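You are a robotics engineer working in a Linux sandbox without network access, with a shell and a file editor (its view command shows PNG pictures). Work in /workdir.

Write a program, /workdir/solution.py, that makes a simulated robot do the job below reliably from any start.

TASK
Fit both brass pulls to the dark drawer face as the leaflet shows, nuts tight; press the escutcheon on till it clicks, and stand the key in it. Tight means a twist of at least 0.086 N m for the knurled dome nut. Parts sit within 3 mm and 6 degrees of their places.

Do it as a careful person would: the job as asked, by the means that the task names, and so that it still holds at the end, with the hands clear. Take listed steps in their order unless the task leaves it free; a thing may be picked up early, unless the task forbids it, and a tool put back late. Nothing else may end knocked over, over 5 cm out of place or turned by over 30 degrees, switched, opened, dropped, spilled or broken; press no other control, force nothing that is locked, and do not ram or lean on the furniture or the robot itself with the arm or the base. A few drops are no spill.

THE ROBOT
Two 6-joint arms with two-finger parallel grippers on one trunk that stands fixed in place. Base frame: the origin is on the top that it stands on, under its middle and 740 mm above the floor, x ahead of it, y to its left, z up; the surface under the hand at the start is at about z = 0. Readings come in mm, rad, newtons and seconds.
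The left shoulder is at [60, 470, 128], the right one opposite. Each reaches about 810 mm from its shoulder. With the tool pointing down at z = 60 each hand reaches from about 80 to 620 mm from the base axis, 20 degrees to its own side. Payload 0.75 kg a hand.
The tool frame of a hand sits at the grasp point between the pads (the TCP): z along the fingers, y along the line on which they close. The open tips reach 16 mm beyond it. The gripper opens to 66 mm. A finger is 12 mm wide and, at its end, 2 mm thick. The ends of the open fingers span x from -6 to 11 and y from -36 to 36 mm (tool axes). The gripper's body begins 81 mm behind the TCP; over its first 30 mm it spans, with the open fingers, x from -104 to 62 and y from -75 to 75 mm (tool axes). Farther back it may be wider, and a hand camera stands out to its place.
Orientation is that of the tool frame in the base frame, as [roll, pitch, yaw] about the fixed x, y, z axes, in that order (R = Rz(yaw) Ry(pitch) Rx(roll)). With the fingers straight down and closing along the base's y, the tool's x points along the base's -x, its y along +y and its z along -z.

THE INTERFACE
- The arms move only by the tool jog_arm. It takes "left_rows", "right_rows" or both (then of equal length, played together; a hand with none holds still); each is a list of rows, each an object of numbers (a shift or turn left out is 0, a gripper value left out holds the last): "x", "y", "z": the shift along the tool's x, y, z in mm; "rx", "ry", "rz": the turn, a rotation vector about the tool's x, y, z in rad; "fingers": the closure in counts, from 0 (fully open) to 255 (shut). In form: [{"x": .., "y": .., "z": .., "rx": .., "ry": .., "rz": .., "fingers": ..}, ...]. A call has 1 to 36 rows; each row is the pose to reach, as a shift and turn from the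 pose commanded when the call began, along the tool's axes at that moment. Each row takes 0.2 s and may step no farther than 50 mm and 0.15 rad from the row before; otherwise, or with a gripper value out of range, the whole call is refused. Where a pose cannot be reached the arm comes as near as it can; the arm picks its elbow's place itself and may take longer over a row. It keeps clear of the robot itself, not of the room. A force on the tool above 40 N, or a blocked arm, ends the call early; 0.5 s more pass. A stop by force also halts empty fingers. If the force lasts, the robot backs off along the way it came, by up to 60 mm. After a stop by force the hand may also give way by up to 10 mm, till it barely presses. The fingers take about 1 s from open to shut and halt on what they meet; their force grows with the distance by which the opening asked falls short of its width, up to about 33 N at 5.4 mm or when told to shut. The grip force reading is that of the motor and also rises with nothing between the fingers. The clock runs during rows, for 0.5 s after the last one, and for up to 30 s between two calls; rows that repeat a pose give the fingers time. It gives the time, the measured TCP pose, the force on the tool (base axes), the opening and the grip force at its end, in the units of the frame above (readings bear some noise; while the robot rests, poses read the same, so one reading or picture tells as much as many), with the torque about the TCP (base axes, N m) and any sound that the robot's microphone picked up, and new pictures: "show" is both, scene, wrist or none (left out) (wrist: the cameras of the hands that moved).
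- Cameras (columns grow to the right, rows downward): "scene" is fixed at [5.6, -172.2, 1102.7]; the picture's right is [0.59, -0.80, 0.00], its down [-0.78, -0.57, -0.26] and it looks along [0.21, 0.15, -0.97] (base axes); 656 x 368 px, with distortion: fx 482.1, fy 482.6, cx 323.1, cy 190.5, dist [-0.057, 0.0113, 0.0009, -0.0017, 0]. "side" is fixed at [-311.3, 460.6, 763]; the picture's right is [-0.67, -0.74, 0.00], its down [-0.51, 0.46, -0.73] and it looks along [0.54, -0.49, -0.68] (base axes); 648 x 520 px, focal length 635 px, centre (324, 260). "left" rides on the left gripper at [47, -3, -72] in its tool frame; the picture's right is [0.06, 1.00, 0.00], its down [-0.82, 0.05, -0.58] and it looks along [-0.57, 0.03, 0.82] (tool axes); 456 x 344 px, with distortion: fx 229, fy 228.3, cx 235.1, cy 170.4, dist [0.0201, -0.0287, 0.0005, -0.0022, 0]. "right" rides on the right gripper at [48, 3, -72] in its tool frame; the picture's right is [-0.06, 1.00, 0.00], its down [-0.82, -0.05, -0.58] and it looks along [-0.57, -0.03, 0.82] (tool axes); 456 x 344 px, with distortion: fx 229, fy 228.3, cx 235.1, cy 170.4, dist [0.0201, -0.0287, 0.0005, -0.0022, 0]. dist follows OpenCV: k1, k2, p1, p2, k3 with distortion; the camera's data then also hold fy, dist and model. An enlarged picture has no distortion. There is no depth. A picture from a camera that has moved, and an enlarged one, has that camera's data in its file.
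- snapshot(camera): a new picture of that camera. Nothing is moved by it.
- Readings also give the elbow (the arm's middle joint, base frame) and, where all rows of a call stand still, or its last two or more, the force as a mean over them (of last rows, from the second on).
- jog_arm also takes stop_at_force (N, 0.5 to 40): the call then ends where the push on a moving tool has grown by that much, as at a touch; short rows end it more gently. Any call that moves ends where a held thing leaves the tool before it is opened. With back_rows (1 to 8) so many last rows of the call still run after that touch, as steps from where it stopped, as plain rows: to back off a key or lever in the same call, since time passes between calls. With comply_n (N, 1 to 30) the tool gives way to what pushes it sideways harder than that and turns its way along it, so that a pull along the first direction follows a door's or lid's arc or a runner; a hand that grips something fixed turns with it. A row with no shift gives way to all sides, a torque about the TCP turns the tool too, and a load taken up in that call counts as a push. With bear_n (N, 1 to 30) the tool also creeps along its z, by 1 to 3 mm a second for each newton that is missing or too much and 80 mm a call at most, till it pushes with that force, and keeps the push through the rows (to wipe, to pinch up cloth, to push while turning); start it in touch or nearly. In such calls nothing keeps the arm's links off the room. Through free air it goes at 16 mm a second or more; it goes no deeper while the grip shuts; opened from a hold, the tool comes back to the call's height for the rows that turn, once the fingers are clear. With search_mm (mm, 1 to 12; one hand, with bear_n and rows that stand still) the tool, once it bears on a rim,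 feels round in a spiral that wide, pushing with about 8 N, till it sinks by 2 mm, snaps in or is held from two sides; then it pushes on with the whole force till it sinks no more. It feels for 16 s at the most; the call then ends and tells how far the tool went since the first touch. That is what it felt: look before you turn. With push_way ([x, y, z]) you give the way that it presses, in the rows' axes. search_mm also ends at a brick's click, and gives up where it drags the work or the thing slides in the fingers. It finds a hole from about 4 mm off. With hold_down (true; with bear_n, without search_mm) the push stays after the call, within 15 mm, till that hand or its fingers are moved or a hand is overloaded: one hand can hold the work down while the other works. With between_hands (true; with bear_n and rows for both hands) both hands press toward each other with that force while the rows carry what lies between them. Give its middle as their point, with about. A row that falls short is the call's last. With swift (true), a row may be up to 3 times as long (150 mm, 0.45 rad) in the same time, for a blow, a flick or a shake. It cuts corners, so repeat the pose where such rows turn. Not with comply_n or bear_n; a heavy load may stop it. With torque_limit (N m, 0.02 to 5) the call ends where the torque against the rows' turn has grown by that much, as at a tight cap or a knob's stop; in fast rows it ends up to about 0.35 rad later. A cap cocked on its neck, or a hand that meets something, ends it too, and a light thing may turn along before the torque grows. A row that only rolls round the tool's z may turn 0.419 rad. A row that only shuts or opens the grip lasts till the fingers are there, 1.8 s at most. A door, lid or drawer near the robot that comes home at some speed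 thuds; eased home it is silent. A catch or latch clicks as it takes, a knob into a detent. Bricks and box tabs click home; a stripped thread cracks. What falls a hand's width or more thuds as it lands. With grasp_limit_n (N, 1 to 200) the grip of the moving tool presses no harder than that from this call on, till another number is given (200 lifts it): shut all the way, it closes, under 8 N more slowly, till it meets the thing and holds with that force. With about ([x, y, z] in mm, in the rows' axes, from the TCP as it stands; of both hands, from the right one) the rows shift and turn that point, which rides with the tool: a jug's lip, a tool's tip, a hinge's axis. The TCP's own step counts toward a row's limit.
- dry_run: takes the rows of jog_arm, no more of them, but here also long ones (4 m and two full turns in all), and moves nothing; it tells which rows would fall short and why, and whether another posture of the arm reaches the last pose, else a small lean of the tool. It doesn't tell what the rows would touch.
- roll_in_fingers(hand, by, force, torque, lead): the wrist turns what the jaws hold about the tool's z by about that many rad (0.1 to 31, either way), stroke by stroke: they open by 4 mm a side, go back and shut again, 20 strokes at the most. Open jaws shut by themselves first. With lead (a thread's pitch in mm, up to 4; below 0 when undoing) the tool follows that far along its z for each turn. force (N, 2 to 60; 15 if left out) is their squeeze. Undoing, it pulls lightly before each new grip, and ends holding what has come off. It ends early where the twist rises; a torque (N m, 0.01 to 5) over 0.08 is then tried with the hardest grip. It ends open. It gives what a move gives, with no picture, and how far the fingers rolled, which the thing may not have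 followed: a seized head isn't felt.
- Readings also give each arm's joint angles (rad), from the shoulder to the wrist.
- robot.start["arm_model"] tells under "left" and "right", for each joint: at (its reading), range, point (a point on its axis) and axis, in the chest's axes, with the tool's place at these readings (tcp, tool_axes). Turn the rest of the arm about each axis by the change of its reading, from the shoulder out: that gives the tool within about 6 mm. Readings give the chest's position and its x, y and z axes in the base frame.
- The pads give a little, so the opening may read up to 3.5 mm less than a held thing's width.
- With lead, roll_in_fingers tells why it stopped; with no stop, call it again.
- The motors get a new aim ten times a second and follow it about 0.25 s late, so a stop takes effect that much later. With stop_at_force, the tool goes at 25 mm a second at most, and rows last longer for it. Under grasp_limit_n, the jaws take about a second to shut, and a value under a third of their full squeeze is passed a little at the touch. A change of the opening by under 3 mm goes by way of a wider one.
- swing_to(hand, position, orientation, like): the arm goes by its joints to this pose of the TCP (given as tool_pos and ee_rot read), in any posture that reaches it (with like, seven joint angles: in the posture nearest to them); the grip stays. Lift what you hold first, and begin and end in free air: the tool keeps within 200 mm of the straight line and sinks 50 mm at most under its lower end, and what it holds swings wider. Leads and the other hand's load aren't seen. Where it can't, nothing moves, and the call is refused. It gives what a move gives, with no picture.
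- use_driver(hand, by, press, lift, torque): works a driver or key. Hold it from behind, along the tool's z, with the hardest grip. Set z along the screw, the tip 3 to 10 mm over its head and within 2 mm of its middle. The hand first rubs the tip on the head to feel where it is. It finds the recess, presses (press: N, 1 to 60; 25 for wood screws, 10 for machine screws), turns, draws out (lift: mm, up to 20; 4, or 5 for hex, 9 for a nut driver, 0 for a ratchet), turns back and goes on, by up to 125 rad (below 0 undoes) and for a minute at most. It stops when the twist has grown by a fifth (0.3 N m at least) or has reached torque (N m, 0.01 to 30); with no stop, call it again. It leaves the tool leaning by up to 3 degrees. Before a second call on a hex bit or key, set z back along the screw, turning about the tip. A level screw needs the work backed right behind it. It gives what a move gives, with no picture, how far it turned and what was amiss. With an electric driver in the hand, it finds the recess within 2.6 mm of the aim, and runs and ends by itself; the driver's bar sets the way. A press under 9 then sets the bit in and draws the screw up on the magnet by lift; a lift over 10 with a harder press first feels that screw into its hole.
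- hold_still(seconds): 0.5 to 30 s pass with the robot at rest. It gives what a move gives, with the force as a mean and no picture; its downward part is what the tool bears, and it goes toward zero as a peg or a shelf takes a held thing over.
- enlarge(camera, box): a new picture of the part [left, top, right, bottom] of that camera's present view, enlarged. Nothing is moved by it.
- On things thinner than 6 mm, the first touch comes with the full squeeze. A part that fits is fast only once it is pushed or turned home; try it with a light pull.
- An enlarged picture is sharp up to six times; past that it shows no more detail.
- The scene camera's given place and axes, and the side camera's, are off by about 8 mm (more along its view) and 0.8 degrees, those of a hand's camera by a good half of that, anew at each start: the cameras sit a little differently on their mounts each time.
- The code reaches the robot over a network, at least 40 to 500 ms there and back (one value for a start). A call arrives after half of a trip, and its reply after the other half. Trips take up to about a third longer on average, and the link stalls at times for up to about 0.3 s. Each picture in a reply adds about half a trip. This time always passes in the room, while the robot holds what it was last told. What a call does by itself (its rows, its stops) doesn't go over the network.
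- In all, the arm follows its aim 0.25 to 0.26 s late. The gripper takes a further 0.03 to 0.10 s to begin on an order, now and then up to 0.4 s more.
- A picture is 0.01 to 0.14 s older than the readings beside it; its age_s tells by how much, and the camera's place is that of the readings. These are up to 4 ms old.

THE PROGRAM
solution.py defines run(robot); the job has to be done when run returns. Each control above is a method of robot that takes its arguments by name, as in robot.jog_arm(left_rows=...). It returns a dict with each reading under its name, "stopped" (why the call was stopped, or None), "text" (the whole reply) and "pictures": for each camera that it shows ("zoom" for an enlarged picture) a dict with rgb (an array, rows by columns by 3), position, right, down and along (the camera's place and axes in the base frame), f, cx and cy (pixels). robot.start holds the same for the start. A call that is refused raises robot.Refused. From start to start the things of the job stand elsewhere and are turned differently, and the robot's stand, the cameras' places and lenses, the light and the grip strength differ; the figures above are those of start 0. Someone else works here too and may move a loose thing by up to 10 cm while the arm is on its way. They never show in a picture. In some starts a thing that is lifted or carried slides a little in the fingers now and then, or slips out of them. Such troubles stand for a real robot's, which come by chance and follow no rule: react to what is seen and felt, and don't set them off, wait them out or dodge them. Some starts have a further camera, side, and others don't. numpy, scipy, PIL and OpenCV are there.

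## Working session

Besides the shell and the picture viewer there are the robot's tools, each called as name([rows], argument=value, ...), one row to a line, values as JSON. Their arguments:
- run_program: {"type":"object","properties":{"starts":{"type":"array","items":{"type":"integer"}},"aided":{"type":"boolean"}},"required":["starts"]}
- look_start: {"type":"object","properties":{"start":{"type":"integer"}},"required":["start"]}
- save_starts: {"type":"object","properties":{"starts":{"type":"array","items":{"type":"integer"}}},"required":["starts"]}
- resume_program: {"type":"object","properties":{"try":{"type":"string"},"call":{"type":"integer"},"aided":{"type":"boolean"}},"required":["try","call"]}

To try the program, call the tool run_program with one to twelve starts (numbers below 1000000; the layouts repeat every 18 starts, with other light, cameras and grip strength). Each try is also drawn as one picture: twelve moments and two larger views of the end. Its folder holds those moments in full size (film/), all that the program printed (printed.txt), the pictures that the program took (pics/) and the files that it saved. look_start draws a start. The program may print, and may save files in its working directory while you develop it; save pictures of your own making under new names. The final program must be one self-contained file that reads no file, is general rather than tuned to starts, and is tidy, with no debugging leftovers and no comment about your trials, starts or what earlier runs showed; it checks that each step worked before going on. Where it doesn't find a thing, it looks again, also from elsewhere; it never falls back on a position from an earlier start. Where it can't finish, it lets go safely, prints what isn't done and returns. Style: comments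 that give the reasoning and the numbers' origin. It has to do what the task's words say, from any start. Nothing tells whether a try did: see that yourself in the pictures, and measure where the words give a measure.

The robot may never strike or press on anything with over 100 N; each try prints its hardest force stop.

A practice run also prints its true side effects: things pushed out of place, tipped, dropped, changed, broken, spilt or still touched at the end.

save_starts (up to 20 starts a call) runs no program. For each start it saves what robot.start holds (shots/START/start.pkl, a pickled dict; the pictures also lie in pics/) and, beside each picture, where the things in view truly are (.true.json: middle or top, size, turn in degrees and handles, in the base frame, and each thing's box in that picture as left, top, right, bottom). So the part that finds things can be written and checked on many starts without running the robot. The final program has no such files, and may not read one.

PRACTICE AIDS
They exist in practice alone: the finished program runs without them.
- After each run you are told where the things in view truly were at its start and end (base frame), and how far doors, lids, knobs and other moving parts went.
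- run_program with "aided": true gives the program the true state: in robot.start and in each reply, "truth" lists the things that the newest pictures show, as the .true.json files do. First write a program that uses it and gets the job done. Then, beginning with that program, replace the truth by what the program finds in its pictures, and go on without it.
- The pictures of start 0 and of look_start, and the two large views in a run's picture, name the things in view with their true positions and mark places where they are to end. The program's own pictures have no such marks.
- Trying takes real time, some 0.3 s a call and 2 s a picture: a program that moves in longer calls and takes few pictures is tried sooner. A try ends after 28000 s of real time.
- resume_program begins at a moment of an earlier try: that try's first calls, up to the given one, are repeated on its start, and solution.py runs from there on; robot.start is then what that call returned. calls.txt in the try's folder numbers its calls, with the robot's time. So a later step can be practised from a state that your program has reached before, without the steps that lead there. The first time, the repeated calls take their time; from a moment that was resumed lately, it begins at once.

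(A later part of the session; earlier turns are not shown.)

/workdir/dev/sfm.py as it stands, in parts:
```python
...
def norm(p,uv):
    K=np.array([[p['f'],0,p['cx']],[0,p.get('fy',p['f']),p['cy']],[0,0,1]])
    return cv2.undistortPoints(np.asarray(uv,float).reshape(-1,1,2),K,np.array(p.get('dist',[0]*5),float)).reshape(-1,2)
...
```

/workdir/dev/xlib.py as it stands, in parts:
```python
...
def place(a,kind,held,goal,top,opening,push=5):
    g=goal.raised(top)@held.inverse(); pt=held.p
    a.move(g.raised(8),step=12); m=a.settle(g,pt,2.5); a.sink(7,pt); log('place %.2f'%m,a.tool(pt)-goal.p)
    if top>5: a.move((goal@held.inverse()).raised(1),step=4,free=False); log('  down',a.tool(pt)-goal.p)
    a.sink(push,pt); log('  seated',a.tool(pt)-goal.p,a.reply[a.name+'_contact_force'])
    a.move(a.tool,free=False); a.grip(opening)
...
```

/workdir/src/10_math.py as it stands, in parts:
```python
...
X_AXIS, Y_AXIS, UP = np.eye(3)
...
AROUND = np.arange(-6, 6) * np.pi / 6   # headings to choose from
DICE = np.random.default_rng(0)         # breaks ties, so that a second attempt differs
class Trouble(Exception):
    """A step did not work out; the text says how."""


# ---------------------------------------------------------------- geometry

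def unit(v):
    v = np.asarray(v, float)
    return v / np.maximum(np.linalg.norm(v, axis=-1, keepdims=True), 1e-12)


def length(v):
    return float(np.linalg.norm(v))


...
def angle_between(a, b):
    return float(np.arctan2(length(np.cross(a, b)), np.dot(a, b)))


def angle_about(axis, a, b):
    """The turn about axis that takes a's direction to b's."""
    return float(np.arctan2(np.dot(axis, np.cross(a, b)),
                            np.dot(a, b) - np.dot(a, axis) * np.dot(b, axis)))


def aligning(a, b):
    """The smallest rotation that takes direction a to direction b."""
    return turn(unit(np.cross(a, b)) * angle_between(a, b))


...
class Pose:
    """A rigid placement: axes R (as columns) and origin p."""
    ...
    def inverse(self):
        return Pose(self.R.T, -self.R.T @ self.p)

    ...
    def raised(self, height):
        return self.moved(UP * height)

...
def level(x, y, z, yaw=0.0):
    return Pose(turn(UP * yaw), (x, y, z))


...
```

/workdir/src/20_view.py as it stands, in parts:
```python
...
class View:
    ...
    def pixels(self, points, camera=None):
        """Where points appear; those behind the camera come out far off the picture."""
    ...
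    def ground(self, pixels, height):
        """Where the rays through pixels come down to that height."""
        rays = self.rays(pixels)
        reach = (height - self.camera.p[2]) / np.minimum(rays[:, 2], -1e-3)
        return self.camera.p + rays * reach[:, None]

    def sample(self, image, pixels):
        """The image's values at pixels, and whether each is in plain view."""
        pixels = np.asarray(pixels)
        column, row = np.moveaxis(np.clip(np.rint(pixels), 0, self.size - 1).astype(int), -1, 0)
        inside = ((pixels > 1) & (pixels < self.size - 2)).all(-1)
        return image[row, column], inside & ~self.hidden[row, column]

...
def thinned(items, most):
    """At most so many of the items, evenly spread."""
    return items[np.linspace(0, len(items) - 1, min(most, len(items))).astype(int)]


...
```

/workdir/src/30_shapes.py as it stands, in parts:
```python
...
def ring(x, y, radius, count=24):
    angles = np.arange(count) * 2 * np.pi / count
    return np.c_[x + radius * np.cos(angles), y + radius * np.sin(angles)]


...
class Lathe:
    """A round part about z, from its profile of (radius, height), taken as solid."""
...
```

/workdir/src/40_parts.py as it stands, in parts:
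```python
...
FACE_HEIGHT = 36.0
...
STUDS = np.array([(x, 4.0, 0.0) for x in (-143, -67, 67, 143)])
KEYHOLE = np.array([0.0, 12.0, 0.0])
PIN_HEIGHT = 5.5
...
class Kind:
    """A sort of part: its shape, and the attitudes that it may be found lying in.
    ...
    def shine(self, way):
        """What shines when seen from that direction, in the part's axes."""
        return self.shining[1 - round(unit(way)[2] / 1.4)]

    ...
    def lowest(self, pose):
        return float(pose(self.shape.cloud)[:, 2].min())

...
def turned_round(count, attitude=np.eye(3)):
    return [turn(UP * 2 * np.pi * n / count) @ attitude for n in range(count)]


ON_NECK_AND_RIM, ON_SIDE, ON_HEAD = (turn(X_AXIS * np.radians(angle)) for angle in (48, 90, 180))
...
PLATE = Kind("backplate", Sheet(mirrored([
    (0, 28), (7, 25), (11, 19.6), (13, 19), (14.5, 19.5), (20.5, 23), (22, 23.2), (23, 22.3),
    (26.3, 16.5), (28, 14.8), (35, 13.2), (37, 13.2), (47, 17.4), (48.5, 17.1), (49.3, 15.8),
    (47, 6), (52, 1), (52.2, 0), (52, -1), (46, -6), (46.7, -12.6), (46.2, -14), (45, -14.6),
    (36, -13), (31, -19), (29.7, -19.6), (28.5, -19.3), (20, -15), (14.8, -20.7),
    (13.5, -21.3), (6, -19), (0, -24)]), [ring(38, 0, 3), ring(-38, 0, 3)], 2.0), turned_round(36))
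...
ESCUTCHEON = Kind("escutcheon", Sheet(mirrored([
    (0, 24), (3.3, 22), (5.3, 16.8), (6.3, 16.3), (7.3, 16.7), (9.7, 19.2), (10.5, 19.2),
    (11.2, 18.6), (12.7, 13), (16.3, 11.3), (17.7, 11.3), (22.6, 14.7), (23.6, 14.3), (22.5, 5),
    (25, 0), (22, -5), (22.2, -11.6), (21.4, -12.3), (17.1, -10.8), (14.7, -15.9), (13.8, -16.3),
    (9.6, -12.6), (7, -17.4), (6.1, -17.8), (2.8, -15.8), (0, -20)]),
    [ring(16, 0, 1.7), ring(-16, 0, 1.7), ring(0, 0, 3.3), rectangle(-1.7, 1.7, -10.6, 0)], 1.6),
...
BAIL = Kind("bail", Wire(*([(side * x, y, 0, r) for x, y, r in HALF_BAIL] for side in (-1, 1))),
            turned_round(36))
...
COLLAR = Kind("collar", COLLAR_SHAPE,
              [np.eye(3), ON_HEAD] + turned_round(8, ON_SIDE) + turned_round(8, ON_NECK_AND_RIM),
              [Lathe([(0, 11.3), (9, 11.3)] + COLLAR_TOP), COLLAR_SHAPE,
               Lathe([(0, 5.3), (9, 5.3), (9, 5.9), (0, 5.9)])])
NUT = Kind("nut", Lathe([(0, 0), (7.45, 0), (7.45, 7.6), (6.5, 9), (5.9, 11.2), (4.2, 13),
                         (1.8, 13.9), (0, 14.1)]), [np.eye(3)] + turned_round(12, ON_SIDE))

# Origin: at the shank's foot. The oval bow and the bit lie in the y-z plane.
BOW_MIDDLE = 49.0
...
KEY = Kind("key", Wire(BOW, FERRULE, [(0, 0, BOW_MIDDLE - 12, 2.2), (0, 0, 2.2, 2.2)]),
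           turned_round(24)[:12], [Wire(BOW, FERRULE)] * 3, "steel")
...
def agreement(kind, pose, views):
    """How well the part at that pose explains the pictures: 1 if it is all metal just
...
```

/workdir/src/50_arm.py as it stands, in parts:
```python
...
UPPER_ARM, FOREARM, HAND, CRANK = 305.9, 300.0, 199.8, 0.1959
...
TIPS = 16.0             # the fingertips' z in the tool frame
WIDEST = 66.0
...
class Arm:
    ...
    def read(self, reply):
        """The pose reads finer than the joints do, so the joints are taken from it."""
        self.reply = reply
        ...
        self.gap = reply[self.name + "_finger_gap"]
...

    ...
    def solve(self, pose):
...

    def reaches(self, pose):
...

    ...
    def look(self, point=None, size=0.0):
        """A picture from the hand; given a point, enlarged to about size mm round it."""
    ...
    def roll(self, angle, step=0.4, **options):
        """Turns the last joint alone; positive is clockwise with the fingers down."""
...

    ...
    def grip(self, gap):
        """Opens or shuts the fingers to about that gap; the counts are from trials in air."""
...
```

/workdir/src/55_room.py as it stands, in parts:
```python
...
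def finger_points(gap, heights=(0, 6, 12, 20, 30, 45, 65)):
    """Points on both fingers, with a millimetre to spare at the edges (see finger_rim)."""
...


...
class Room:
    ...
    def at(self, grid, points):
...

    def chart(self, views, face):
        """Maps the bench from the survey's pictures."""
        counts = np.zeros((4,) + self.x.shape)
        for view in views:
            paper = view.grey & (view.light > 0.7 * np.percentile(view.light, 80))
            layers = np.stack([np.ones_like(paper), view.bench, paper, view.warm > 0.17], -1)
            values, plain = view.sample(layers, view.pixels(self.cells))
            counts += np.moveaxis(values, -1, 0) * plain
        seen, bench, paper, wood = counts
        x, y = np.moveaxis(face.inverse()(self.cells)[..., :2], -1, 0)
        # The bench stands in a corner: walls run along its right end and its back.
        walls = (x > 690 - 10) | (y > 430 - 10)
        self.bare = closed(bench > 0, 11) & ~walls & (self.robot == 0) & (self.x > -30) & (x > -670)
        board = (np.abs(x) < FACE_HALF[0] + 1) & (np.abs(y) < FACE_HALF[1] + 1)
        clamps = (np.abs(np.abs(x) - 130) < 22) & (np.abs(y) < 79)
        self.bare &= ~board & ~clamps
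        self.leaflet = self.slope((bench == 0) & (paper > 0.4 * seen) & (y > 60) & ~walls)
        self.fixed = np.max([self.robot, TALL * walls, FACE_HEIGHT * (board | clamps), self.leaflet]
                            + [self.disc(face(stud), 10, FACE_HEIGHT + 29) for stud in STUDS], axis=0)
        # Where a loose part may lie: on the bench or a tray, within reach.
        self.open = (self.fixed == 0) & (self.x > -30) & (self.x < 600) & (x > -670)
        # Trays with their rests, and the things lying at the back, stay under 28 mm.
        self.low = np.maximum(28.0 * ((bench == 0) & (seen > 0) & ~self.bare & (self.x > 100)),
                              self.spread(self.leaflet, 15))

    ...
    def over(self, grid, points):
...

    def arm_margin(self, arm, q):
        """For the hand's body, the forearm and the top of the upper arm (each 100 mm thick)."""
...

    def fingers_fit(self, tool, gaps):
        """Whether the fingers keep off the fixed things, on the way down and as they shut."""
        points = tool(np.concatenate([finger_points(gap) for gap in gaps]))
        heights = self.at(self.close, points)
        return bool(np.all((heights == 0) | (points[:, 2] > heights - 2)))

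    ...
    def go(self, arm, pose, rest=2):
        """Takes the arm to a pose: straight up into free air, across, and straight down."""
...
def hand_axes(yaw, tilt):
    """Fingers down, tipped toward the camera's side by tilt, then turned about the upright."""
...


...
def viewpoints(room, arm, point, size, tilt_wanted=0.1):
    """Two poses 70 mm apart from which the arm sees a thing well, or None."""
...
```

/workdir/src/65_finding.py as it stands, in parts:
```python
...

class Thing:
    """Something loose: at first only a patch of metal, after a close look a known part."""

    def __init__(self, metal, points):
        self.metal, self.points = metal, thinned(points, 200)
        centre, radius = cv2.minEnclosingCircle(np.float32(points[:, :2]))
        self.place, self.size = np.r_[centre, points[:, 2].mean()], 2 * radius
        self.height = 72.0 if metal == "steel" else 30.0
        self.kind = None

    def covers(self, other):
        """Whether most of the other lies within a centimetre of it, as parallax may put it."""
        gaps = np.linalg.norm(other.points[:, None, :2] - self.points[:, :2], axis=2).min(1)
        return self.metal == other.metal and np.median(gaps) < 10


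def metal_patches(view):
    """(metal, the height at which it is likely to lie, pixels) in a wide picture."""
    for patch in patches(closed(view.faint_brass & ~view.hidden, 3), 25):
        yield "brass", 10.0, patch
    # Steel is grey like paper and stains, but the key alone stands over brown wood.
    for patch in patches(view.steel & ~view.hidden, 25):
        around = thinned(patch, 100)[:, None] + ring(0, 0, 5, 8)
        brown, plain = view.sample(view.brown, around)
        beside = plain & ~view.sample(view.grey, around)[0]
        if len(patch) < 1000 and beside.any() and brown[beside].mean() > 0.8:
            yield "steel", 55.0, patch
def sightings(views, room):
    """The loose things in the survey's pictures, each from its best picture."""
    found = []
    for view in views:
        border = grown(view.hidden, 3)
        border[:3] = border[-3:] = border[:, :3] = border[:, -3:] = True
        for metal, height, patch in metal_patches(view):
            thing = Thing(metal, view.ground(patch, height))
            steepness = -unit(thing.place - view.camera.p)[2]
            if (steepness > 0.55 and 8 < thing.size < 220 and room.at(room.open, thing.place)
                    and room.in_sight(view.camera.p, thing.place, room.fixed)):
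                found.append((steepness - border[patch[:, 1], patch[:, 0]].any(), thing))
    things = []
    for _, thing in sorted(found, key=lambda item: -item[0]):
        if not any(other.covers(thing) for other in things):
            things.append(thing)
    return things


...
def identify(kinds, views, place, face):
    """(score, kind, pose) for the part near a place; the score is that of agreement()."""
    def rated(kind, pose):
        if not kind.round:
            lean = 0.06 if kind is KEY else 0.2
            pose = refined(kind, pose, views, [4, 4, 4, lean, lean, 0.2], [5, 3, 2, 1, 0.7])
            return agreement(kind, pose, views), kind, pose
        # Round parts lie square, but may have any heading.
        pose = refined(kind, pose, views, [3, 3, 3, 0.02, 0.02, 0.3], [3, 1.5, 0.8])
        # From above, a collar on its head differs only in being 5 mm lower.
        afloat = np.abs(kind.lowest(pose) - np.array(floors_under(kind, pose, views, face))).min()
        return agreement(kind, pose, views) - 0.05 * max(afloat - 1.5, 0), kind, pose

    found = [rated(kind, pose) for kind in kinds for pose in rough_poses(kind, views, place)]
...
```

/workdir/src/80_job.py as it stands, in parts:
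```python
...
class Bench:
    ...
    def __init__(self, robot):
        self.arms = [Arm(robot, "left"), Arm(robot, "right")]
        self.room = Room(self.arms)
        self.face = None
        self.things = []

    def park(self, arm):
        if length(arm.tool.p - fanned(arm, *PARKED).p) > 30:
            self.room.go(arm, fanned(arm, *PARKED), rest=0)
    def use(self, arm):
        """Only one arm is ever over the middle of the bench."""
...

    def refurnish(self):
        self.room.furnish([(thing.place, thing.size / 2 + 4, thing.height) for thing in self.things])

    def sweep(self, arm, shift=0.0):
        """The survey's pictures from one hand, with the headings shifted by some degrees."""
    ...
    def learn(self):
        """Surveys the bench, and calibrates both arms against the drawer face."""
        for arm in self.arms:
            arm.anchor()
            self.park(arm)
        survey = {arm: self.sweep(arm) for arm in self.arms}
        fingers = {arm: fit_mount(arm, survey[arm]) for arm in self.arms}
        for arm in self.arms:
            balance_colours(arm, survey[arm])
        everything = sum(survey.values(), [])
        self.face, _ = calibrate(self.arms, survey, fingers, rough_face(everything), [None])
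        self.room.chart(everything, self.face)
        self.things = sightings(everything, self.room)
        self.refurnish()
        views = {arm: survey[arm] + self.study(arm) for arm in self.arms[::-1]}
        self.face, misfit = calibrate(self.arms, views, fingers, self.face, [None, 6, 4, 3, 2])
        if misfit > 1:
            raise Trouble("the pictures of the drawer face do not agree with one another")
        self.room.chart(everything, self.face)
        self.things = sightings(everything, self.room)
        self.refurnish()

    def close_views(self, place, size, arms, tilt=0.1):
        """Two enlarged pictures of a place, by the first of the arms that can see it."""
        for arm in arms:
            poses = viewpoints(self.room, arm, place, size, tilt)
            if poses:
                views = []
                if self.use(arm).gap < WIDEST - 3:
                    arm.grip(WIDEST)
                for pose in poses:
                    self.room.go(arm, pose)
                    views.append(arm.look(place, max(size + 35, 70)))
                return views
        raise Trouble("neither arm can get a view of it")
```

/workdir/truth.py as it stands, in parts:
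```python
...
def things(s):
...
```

```bash
cd /workdir; python - <<'E'
p='src/40_parts.py'; s=open(p).read()
a=s.index('NUT = Kind('); b=s.index("# Origin: at the shank's foot")
s=s[:a]+'''NUT_TOP = [(7.45, 7.6), (6.5, 9), (5.9, 11.2), (4.2, 13), (1.8, 13.9), (0, 14.1)]
NUT_SHAPE = Lathe([(0, 0), (7.45, 0)] + NUT_TOP)
NUT = Kind("nut", NUT_SHAPE, [np.eye(3)] + turned_round(12, ON_SIDE),
           [Lathe([(0, 3), (7.45, 3)] + NUT_TOP), NUT_SHAPE, NUT_SHAPE])

'''+s[b:]
open(p,'w').write(s)
p='src/65_finding.py'; s=open(p).read()
s=s.replace('''        return agreement(kind, pose, views) - 0.05 * max(afloat - 1.5, 0), kind, pose
''','''        doubt = 0.05 * max(afloat - 1.5, 0) + 0.08 * (0.3 < pose.tilt < 1.2)     # leaning is rare
        return agreement(kind, pose, views) - doubt, kind, pose
''')
a=s.index('class Thing:'); b=s.index('    def covers(')
s=s[:a]+'''class Thing:
    """Something loose: at first only a patch of metal, after a close look a known part."""

    def __init__(self, metal, points):
        self.metal, self.points = metal, thinned(points, 200)
        centre, radius = cv2.minEnclosingCircle(np.float32(points[:, :2]))
        self.place, self.size = np.r_[centre, points[:, 2].mean()], 2 * radius
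        # The room that it takes. The key stands in a block 30 mm square.
        self.radius = max(radius + 4, 22 * (metal == "steel"))
        self.height = 72.0 if metal == "steel" else self.place[2] + (6 if self.size < 28 else 20)
        self.kind, self.pose, self.views = None, None, []

    @classmethod
    def known(cls, kind, pose, views=()):
        thing = cls(kind.metal, pose(kind.shine(pose.R[2]).cloud))
        thing.kind, thing.pose, thing.views = kind, pose, list(views)
        thing.height = pose(kind.shape.cloud)[:, 2].max() + 2
        return thing

    def may_be(self, kind):
        """A patch may show only a piece of a part, or be smeared by parallax."""
        if self.kind:
            return self.kind is kind
        return self.metal == kind.metal and (kind is KEY or 0.45 * kind.size < self.size < 1.5 * kind.size + 8)

'''+s[b:]
s=s.replace('''            thing = Thing(metal, view.ground(patch, height))
''','''            if room.at(room.board, view.ground([patch.mean(0)], FACE_HEIGHT))[0]:
                height += FACE_HEIGHT - 4
            thing = Thing(metal, view.ground(patch, height))
''')
s+='''

def bit_to_slot(pose, views):
    """The key's pose with the bit on the side where the block's top shows the dark slot."""
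    def light(side):
        points = pose([(0, side * y, 17) for y in (5, 6.5, 8)])
        return max(view.sample(view.light, view.pixels(points))[0].mean() for view in views)

    return pose if light(-1) < light(1) else pose @ level(0, 0, 0, np.pi)
'''
open(p,'w').write(s)

p='src/55_room.py'; s=open(p).read()
s=s.replace('''        self.bare &= ~board & ~clamps
''','''        self.board = board
        self.bare &= ~board & ~clamps
''')
s=s.replace('''    def fingers_fit(self''','''    def allows(self, arm, tool, rise):
        """Whether the arm can work at the pose, and come down to it from rise mm above."""
        return (arm.reaches(tool) and arm.reaches(tool.raised(rise))
                and self.arm_margin(arm, arm.solve(tool)) > 5)

    def fingers_fit(self''')
open(p,'w').write(s)
E
cat > src/70_plans.py <<'E'


# ---------------------------------------------------------------- choosing grips

class Hold:
    """How a kind of part is held, and how it goes to its seat. All in mm.

    tips: where the middle of the fingertips goes, in the part's axes. The pads close
    along the part's y, and on flat parts reach a little below the underside.
    across: that point's x in the tool frame; the pads' middle is at 3.2, but a nut
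    has to sit on the wrist's axis.
    opening, release: the gaps for taking it and for letting go.
    shut: the range of gaps that read with it held, which is its width less the pads' give.
    entry: how far above its seat it first meets the studs, lugs, pins or keyhole."""

    def __init__(self, tips, across, opening, release, shut, entry):
        self.tips, self.point = np.array(tips, float), np.array([across, 0, TIPS])
        self.opening, self.release, self.shut, self.entry = opening, release, shut, entry

    def holds(self, gap):
        return self.shut[0] < gap < self.shut[1]


HOLDS = {PLATE: Hold((0, 2, -1.5), 3.2, 64, 60, (45, 53), 21),
         BAIL: Hold((0, -38, -3.3), 3.2, 24, 18, (3.5, 9.5), 4),
         COLLAR: Hold((0, 0, 5), 2.2, 34, 28, (14.5, 18.5), 19),
         NUT: Hold((0, 0, 0.7), 0.0, 34, 24, (11, 15), 6.5),
         ESCUTCHEON: Hold((0, 1.4, -0.7), 3.2, 56, 52, (34, 45), 5.5),
         KEY: Hold((0, 0, BOW_MIDDLE), 3.2, 24, 20, (0.5, 7), 14)}

# The hand tips this far about its closing line before its body comes near the bench.
TILTS = (-0.62, -0.55, -0.45, -0.25, 0.0, 0.25, 0.5, 0.62, 0.7, 0.77)
# Where the round parts' widest band is, and how far from upright they still fall upright:
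# they would tip over at 27 and 51 degrees, going by their base and centre of mass.
WAIST = {COLLAR: 8.9, NUT: 5.0}
RIGHTS_ITSELF = {COLLAR: 0.26, NUT: 0.45}
NUT_SWING = 2.7         # the wrist rolls this far to either side of its middle


def placed(axes, point, place):
    """The pose with these axes that has its point at the place."""
    return Pose(axes, place - axes @ point)


def is_upright(kind, pose):
    return not kind.round or pose.tilt < 0.2


def grips(kind, pose):
    """The (cost, tool pose) of every way to hold a part that lies so."""
    hold = HOLDS[kind]
    if kind is KEY:
        # Flat on the bow, with the tips 8 mm past its middle. Tipping adds to the reach.
        return [(2 * abs(tilt), placed(pose.R @ hand_axes(yaw, tilt), hold.point - 8 * UP, pose(hold.tips)))
                for yaw in (-np.pi / 2, np.pi / 2) for tilt in np.linspace(-0.9, 0.9, 13)]
    if not kind.round:
        return [(0, placed(pose.R @ hand_axes(yaw, 0), hold.point, pose(hold.tips))) for yaw in (0, np.pi)]
    if is_upright(kind, pose):
        return [(0, placed(hand_axes(yaw, 0), hold.point, pose(hold.tips))) for yaw in AROUND]
    # Across its axis, so that tipping the hand turns the part toward upright.
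    heading = angle_about(UP, X_AXIS, pose.R[:, 2])
    found = []
    for yaw, tilt in product(AROUND if pose.tilt > 2.9 else (heading, heading + np.pi), TILTS):
        tool = placed(hand_axes(yaw, tilt), (3.2, 0, TIPS - 4), pose(UP * WAIST[kind]))
        sunk = kind.lowest(pose) + 1 - tool(finger_points(0, [0]))[:, 2].min()
        found.append((abs(tilt), tool.raised(max(sunk, 0))))
    return found


def strain(arm, tool):
    """A cost for working near the end of the arm's reach or of the wrist's roll."""
    wrist = tool.p - HAND * tool.R[:, 2] - arm.shoulder
    return max(length(wrist) - 540, 0) / 40 + 0.1 * abs(arm.solve(tool)[5])


def clutter(thing, tool):
    """How unlike the ground round the part it looks where the fingertips would land."""
    landing = tool(finger_points(HOLDS[thing.kind].opening, [0]))
    around = thing.place + np.c_[ring(0, 0, thing.radius), np.zeros(24)]
    costs = [0.0]
    for view in thing.views:
        colours = np.stack([view.warm, view.yellow], -1)
        (usual, _), (found, plain) = (view.sample(colours, view.pixels(p)) for p in (around, landing))
        costs += list(np.abs(found - np.median(usual, axis=0)).sum(1)[plain])
    return 6 * float(np.mean(costs))


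def ways_to_take(room, arms, thing):
    """The (cost, arm, tool pose) of every grip that an arm can get."""
    hold = HOLDS[thing.kind]
    return [(cost + strain(arm, tool) + clutter(thing, tool), arm, tool)
            for cost, tool in grips(thing.kind, thing.pose)
            if thing.kind is KEY or room.fingers_fit(tool, (hold.opening, hold.shut[0]))
            for arm in arms if room.allows(arm, tool, 20)]


def seating(arm, kind, held, seat):
    """The tool's pose that has the part, held so in the tool frame, on its seat."""
    if not kind.round:
        return seat @ held.inverse()
    heading = angle_about(UP, X_AXIS, seat.p - arm.shoulder)
    return placed(hand_axes(heading + NUT_SWING * (kind is NUT), 0), held.p, seat.p)


def direct_plan(room, thing, ways, seats):
    """The best (cost, arm, tool pose, seat) that takes a part straight to a seat, or None."""
    plans = []
    for (cost, arm, tool), seat in product(ways if is_upright(thing.kind, thing.pose) else [], seats):
        there = seating(arm, thing.kind, tool.inverse() @ thing.pose, seat)
        if room.allows(arm, there, HOLDS[thing.kind].entry + 10):
            plans.append((cost + strain(arm, there) + length(seat.p - thing.place) / 50, arm, tool, seat))
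    return min(plans, key=lambda plan: plan[0], default=None)


def fallen(kind, pose):
    """How a part comes to lie when let go on the bench, or None if that is uncertain."""
    tilt = 0.0
    if kind.round and pose.tilt > RIGHTS_ITSELF[kind]:
        tilt = np.pi / 2
        if abs(pose.tilt - tilt) > 0.26:
            return None
    axis = pose.R[:, 2]
    wanted = unit(axis * (1, 1, 0)) * np.sin(tilt) + UP * np.cos(tilt)
    lying = placed(aligning(axis, wanted) @ pose.R, kind.middle, pose(kind.middle))
    return lying.raised(-kind.lowest(lying))


def moves_left(room, arms, thing, seats):
    """About how many more times a part has to be set down before it can be fitted."""
    ways = ways_to_take(room, arms, thing)
    plan = direct_plan(room, thing, ways, seats)
    if plan:
        return plan[0] / 20
    if not ways or is_upright(thing.kind, thing.pose):
        # Nearer the line between the arms, the other one is likelier to take over.
        return 1 + abs(thing.place[1]) / 1000 if ways else 9
    tips_up = any(angle_between(hand_axes(0, tilt) @ tool.R.T @ thing.pose.R[:, 2], UP)
                  < RIGHTS_ITSELF[thing.kind] for _, _, tool in ways for tilt in (TILTS[0], TILTS[-1]))
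    return 2 if tips_up else 3


def resting_plan(room, arms, kind, choices, seats):
    """The best (arm, choice's index, tool pose) for setting a part down on the bare bench.

    choices lists (cost, arm, the part's pose in the tool frame). This serves to pass a
    part to the other arm and to right one that lies on its side or its head. Places and
    turns are drawn at random, half of the places from where both arms reach."""
    spots = room.cells[(room.space > 20) & (room.x > 40) & (room.x < 520) & (np.abs(room.y) < 480)]
    if not len(spots) or not choices:
        raise Trouble("no arm can get a grip on it" if len(spots) else "the bench has no free place")
    odds = np.where((np.abs(spots[:, 1]) < 100) & (spots[:, 0] < 400), 8.0, 1.0)
    cloud = thinned(kind.shape.cloud, 80)
    fingers = finger_points(HOLDS[kind].opening, (0, 12))
    drawn = []
    for spot in DICE.choice(spots, 6000, p=odds / odds.sum()):
        index = DICE.integers(len(choices))
        cost, arm, held = choices[index]
        square = angle_between(held.R[:, 2], -UP) < 0.2
        tilt = 0.0 if square else DICE.choice(TILTS)
        tool = placed(hand_axes(DICE.uniform(-np.pi, np.pi), tilt), held(kind.middle), spot)
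        points = tool(np.r_[held(cloud), fingers])
        tool, free = tool.raised(-points[:, 2].min()), room.at(room.space, points).min()
        lying = fallen(kind, tool @ held) if free > 8 and arm.reaches(tool) else None
        if lying:
            cost += strain(arm, tool) + 25 / min(free, 35) + 6 * angle_between(lying.R[:, 2], (tool @ held).R[:, 2])
            drawn.append((cost + 100 * lying.tilt + abs(spot[1]) / 100, cost, arm, index, tool, lying))
    plans = []
    for _, cost, arm, index, tool, lying in sorted(drawn, key=lambda item: item[0]):
        if room.allows(arm, tool, 20):
            plans.append((moves_left(room, arms, Thing.known(kind, lying), seats) + cost / 20, arm, index, tool))
            if len(plans) >= 200 or sum(plan[0] < 0.9 for plan in plans) >= 15:
                break
    if not plans:
        raise Trouble("there is no place to set it down")
    return min(plans, key=lambda plan: plan[0])[1:]
E
python - <<'E'
p='/workdir/src/80_job.py'; s=open(p).read()
s=s.replace('''        self.things = []

    def park''','''        self.things = []
        self.fitted = []        # (kind, pose) of the parts on the drawer face

    def park''')
s=s.replace("[(thing.place, thing.size / 2 + 4, thing.height) for thing in self.things]","[(thing.place, thing.radius, thing.height) for thing in self.things]")
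a=s.index('''        self.room.chart(everything, self.face)
        self.things = sightings(everything, self.room)
        self.refurnish()

    def close_views''')
s=s[:a]+'''        self.room.chart(everything, self.face)
        self.take_stock(everything)
        self.room.open |= self.room.board       # from now on, a part might fall there

    def fixed_brass(self):
        """Points on the studs, the escutcheon's pins and the parts that are fitted."""
        pins = [KEYHOLE + (x, 0, z) for x in (-16, 16) for z in (1, PIN_HEIGHT)]
        return np.concatenate([self.face(np.r_[pins, *(STUDS + UP * z for z in range(2, 22, 3))])]
                              + [pose(kind.shape.cloud) for kind, pose in self.fitted])

    def loose_in(self, views):
        """The things that the wide pictures show, apart from what is on the face by right."""
        for view in views:
            mask = np.zeros(view.hidden.shape, np.uint8)
            points = self.fixed_brass()
            for pixel, reach in zip(view.pixels(points), np.linalg.norm(points - view.camera.p, axis=1)):
                cv2.circle(mask, np.int32(pixel).tolist(), int(4.5 * 229 / reach) + 2, 1, -1)
            view.hidden = view.hidden | (mask > 0)
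        return sightings(views, self.room)

    def take_stock(self, views):
        self.things = self.loose_in(views)
        self.refurnish()
        # Gloves and stains can pass for steel, and would be given the tall key's berth.
        for thing in sorted(self.things, key=lambda thing: -thing.size):
            if thing.metal == "steel" and thing in self.things:
                if any(other.kind is KEY for other in self.things):
                    self.things.remove(thing)
                else:
                    self.examine(thing)
        self.refurnish()

    def survey(self):
        """Looks the whole bench over again, from other places than before."""
        shift = DICE.uniform(-8, 8)
        self.take_stock([view for arm in self.arms for view in self.sweep(arm, shift)])

    def approach(self, thing, tilt):
        """Takes the nearest arm that can see the thing to one viewpoint; gives both."""
        for arm in sorted(self.arms, key=lambda arm: length(arm.shoulder - thing.place)):
            poses = viewpoints(self.room, arm, thing.place, thing.size, tilt)
            if poses:
                if self.use(arm).gap < WIDEST - 3:
                    arm.grip(WIDEST)
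                self.room.go(arm, poses[0])
                return arm, poses[1]
        raise Trouble("neither arm can get a view of it")

    def sighted(self, arm, thing):
        """The thing as the hand sees it now, or None. It may have been moved by 10 cm."""
        others = [other for other in self.things if other is not thing]
        near = [seen for seen in self.loose_in([arm.look()])
                if seen.metal == thing.metal and length(seen.place - thing.place) < 130
                and not any(other.covers(seen) for other in others)]
        return min(near, key=lambda seen: length(seen.place - thing.place) - seen.size / 2, default=None)

    def examine(self, thing):
        """Finds out from close by what a thing is and how it lies; gives it, or None."""
        seen, part = thing, None
        for tilt in (0.25 if thing.metal == "steel" else 0.1, 0.4, -0.15):
            arm, second = self.approach(seen, tilt)
            expected, seen = seen.place, self.sighted(arm, thing)
            if seen is None:
                if not thing.kind:
                    break
                seen = thing
            elif length(seen.place - expected) < 35:
                field = max(seen.size + 35, 70)
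                views = [arm.look(seen.place, field)]
                self.room.go(arm, second)
                views.append(arm.look(seen.place, field))
                score, kind, pose = identify([kind for kind in HOLDS if seen.may_be(kind)],
                                             views, seen.place, self.face)
                if score > 0.7:
                    part = Thing.known(kind, bit_to_slot(pose, views) if kind is KEY else pose, views)
                    break
        self.things = [other for other in self.things if other is not thing and not (part and part.covers(other))]
        self.things += [part] if part else []
        self.refurnish()
        return part

    def find(self, kind):
        """A loose part of that kind, with its pose known.

        The one farthest to the side comes first: those in the middle, which either arm
        can take, are best kept for the seats that are left over."""
        for attempt in range(3):
            while True:
                likely = [thing for thing in self.things if thing.may_be(kind)]
                # A bail's thin wire may have shown in pieces only.
                likely = likely or [thing for thing in self.things if not thing.kind and thing.metal == kind.metal]
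                if not likely:
                    break
                thing = max(likely, key=lambda thing: abs(thing.place[1]))
                if thing.pose:
                    return thing
                self.examine(thing)
            if attempt < 2:
                self.survey()
        raise Missing(f"no {kind.name} is to be found")
'''
open(p,'w').write(s)
p='/workdir/src/10_math.py'; s=open(p).read()
s=s.replace('''    """A step did not work out; the text says how."""
''','''    """A step did not work out; the text says how."""


class Missing(Trouble):
    """A part is nowhere in view, so trying again is of no use."""
''')
open(p,'w').write(s)
E
grep -n "snap" -B12 -A3 runs/009_start10/log.txt | cut -c1-200 | tail -40; ls runs; cat dev/xlib.py | head -80
```

```text
002_start0
003_start0
004_start0
004_start10
004_start4
005_start0
006_start0
007_start0
008_start0
008_start10
008_start16
008_start7
009_start0
009_start10
009_start7
010_start0
011_start0
012_start0
014_start16
015_start12
015_start13
015_start15
015_start2
015_start3
015_start4
015_start9
def polar(a,hd,r,z,t):
    P=turn(UP*-a.side*np.radians(hd)); return Pose(P@turn(Y_AXIS*np.radians(t))@DOWN,a.shoulder*[1,1,0]+P@[r,0,z])
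def sight(arm,P,dist,yaw,tilt,off=0.26):
    R=turn(UP*yaw)@turn(Y_AXIS*tilt)@DOWN
    return Pose(R,P-R@(arm.mount.p+dist*np.array([-np.sin(off),0,np.cos(off)])))
def P3(p): return '%s y%.1f t%.1f'%(p.p,p.yaw*57.3,p.tilt*57.3)
def see(a,*args,what=''):
    v=a.look(*args); keep('view',arm=a.name,q=a.q,what=what,gap=a.gap); return v
def locate(a,kind,pose,yaw=0,dist=170):
    P=pose(kind.middle); s=sight(a,P,dist,yaw,0); V=[]
    a.move(Pose(a.tool.R,[*a.tool.p[:2],max(a.tool.p[2],130)]))
    for y in(-35,35): a.move(s@Pose(p=(0,y,0))); V.append(see(a,P,125,what='look'))
    if not kind.round: sc,_,pose=identify(V,P,[kind])
    else:
        for w in(6,3,1): pose=fit_edges(kind,pose,[edges_near(kind,pose,v,w) for v in V],[4,4,3,1e-3,1e-3,1e-3],[w/2,w/4,w/8])
    log('located',kind.name,P3(pose),'%.2f'%agreement(kind,pose,V)); return pose
def tipgrip(point,yaw=0,x=3.2):
    R=turn(UP*yaw)@DOWN; return Pose(R,np.array(point,float)-R@(x,0,TIPS))
def inhand(a,kind,held,tilt=.03):
    v=see(a,(a.tool@held)(kind.middle),kind.size*1.3,what='hand'); pose=a.tool@held
    for w in(4,2,1): pose=fit_edges(kind,pose,[edges_near(kind,pose,v,w)],[2,2,.7,tilt,tilt,1e-3 if kind.round else .05],[w/2,w/4,w/8])
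    h=a.tool.inverse()@pose; d=held.inverse()@h
    log(' inhand',kind.name,'moved',d.p,turn_of(d.R)*57.3,'at',h.p,'agree %.2f'%agreement(kind,pose,[v]),'gap',a.gap); return h
def pick(a,kind,pose,tool,opening):
    a.grip(opening); a.move(Pose(tool.R,[*tool.p[:2],max(a.tool.p[2],tool.p[2]+40)]),tool.raised(25))
    tip=np.array([3,0,TIPS]); a.move(tool.raised(12),step=6)
    m=a.settle(tool,tip,12,within=.6); a.move(tool.raised(2),step=4); m=a.settle(tool,tip,1.5,within=.6); a.sink(a.tool(tip)[2]-tool(tip)[2],tip)
    log('pick err',a.tool(tip)-tool(tip)); held=a.tool.inverse()@pose
    a.grip(0); log(' shut gap',a.gap,'force',a.reply[a.name+'_gripper_force'],'err',a.tool(tip)-tool(tip))
    a.move(Pose(tool.R,tool.p+UP*12),step=6); a.move(Pose(tool.R,[*tool.p[:2],115])); return inhand(a,kind,held)
def probe(a,kind,held,goal,offsets,top,push=12,clear=45):
    """goal: part pose seated; top: height above seat at which it first touches"""
    for off in offsets:
        g=goal.raised(top).moved(off)@held.inverse(); pt=held.p
        a.move(g.raised(8),step=12); n=REC[0].n; m=a.settle(g,pt,2.5); n=REC[0].n-n; e0=a.tool(pt)-goal.raised(top).p
        a.sink(2.5+push/2,pt); e1=a.tool(pt)-goal.raised(top).p
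        a.sink(push,pt); e2=a.tool(pt)-goal.raised(top).p
        log('probe',off[:2],'settle %.2f in %d'%(m,n),e0,'->',e1,'->',e2,'F',a.reply[a.name+'_contact_force'])
        see(a,a.tool(pt),kind.size*1.5,what='probe')
        a.move(Pose(g.R,[*a.tool.p[:2],g.p[2]+6]),step=4,free=False); a.move(g.raised(clear)); held=inhand(a,kind,held)
    return held
def place(a,kind,held,goal,top,opening,push=5):
    g=goal.raised(top)@held.inverse(); pt=held.p
    a.move(g.raised(8),step=12); m=a.settle(g,pt,2.5); a.sink(7,pt); log('place %.2f'%m,a.tool(pt)-goal.p)
    if top>5: a.move((goal@held.inverse()).raised(1),step=4,free=False); log('  down',a.tool(pt)-goal.p)
    a.sink(push,pt); log('  seated',a.tool(pt)-goal.p,a.reply[a.name+'_contact_force'])
    a.move(a.tool,free=False); a.grip(opening)
def roundgoal(a,held,at,yaw):
    R=turn(UP*yaw)@DOWN; R=aligning(R@held.R[:,2],UP)@R; return Pose(R@held.R,at)
```

```bash
cd /workdir; cut -c1-170 runs/009_start10/log.txt | tail -42; echo; grep -h "escut\|seated\|place" runs/009_start0/log.txt | cut -c1-150 | head -20; sed -n 1,60p dev/x3.py | cut -c1-220
```

```text
[9 14] located escutcheon [ 295.76 -275.75   12.5 ] y-124.4 t1.4 0.95
[17 28] pick err [0.76 1.36 0.67]
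[18 29]  shut gap 36.6 force 27.4 err [ 0.07 -0.02 -0.44]
[21 33]  inhand escutcheon moved [-2.17  0.49 -0.07] [ 0.61  0.52 -0.3 ] at [ 2.6   1.36 16.01] agree 0.95 gap 36.6
[23 36]  inhand escutcheon moved [-0.14  0.05 -0.25] [ 0.04 -0.08  0.08] at [ 2.45  1.32 16.27] agree 0.93 gap 36.6
[31 47] probe [0. 0.] settle 0.24 in 5 [0.16 0.2  3.04] -> [-0.77 -0.65 -2.13] -> [-0.77 -0.55 -2.13] F [-2.3, -3.2, 7.5]
[35 50]  inhand escutcheon moved [-0.01  0.08  0.44] [-0.37  0.18 -0.05] at [ 2.44  1.23 15.83] agree 0.93 gap 36.6
[46 64] probe [-0.5   0.86] settle 0.05 in 8 [-0.24  1.29  3.34] -> [-0.97  0.64 -2.43] -> [-0.01  1.25 -5.84] F [-3.1, -6.3, 3.9]
[50 67]  inhand escutcheon moved [ 0.06 -0.07  0.08] [-0.7   0.33 -0.02] at [ 2.5   1.3  15.75] agree 0.93 gap 36.6
[61 81] probe [-0.74 -1.31] settle 0.56 in 8 [-0.62 -0.46  2.01] -> [-1.43 -1.67 -1.46] -> [-1.34 -1.5  -1.47] F [-5.4, -9.4, 5.1]
[65 84]  inhand escutcheon moved [-0.08 -0.    0.03] [0.39 0.33 0.11] at [ 2.41  1.3  15.71] agree 0.92 gap 36.6
[75 96] place 0.69 [0.44 0.62 2.43]
[76 97]   down [0.31 0.79 2.14]
[77 99]   seated [0.08 0.73 0.04] [-6.0, -10.4, 2.9]
[91 117] press 2 [-0.03  1.5   2.76] [-1.2, 0.2, 2.9] 
[92 118] press 0 [0.23 1.16 0.13] [0.6, 4.8, 2.8] 
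[93 119] press -3 [0.31 1.41 0.06] [3.7, 7.0, 9.2] 
[94 121] press -6 [0.32 1.34 0.07] [-3.9, -4.9, 6.5] 
[95 122] press -10 [0.33 1.6  0.1 ] [-3.6, -4.7, 11.1] 
[96 124] press -15 [ 0.58  2.14 -0.  ] [-0.6, 0.2, 17.7] 
[97 126] press -20 [ 0.57  2.29 -0.02] [-5.9, -10.3, 20.0] 
[98 129] press -30 [ 0.62  2.66 -0.01] [-8.6, -13.6, 28.0] 

[81 100] place 1.85 [-0.59 -0.89 17.97]
[83 103]   seated [ 0.59 -0.63  3.82] [-5.0, 8.7, 5.5]
[113 146] place 0.19 [0.54 0.81 1.43]
[114 147]   seated [ 0.66  0.21 -0.26] [-1.0, 1.8, 5.1]
[143 191] place 0.28 [ 0.64 -0.09 17.36]
[145 194]   seated [0.38 3.26 0.55] [-3.3, -4.5, 0.7]
def run(robot):
    robot=REC[0]=Rec(robot); resumed(robot); n,(L,R),face=preset_n(robot,342); R.bias=np.array([-.2,-.27,.9]); R.read(robot.start)
    top=face(STUDS[1])+(.3,2.3,21); tip=np.array([0,0,TIPS])
    def st(what):
        r=R.reply; t=tr(r,'nut',top)
        log(what,R.tool(tip)-top,'q5 %.3f'%R.q[5],'T',r['right_torque'][2],'gap',R.gap,t and list(t.values()),'sum %.0f'%(t and (t['yaw']+R.q[5]*57.3)%360 or 0),extra(r))
    see(L,top,45)
    for k in range(15):
        roll(R,.15,.15); st('roll')
    R.grip(24); st('open'); roll(R,-3); st('wound')
    r=robot.roll_in_fingers(hand='right',by=2.,force=30.,torque=0.15); R.read(r); st('rif')
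    r=robot.roll_in_fingers(hand='right',by=2.,force=30.,torque=0.25); R.read(r); st('rif')
```

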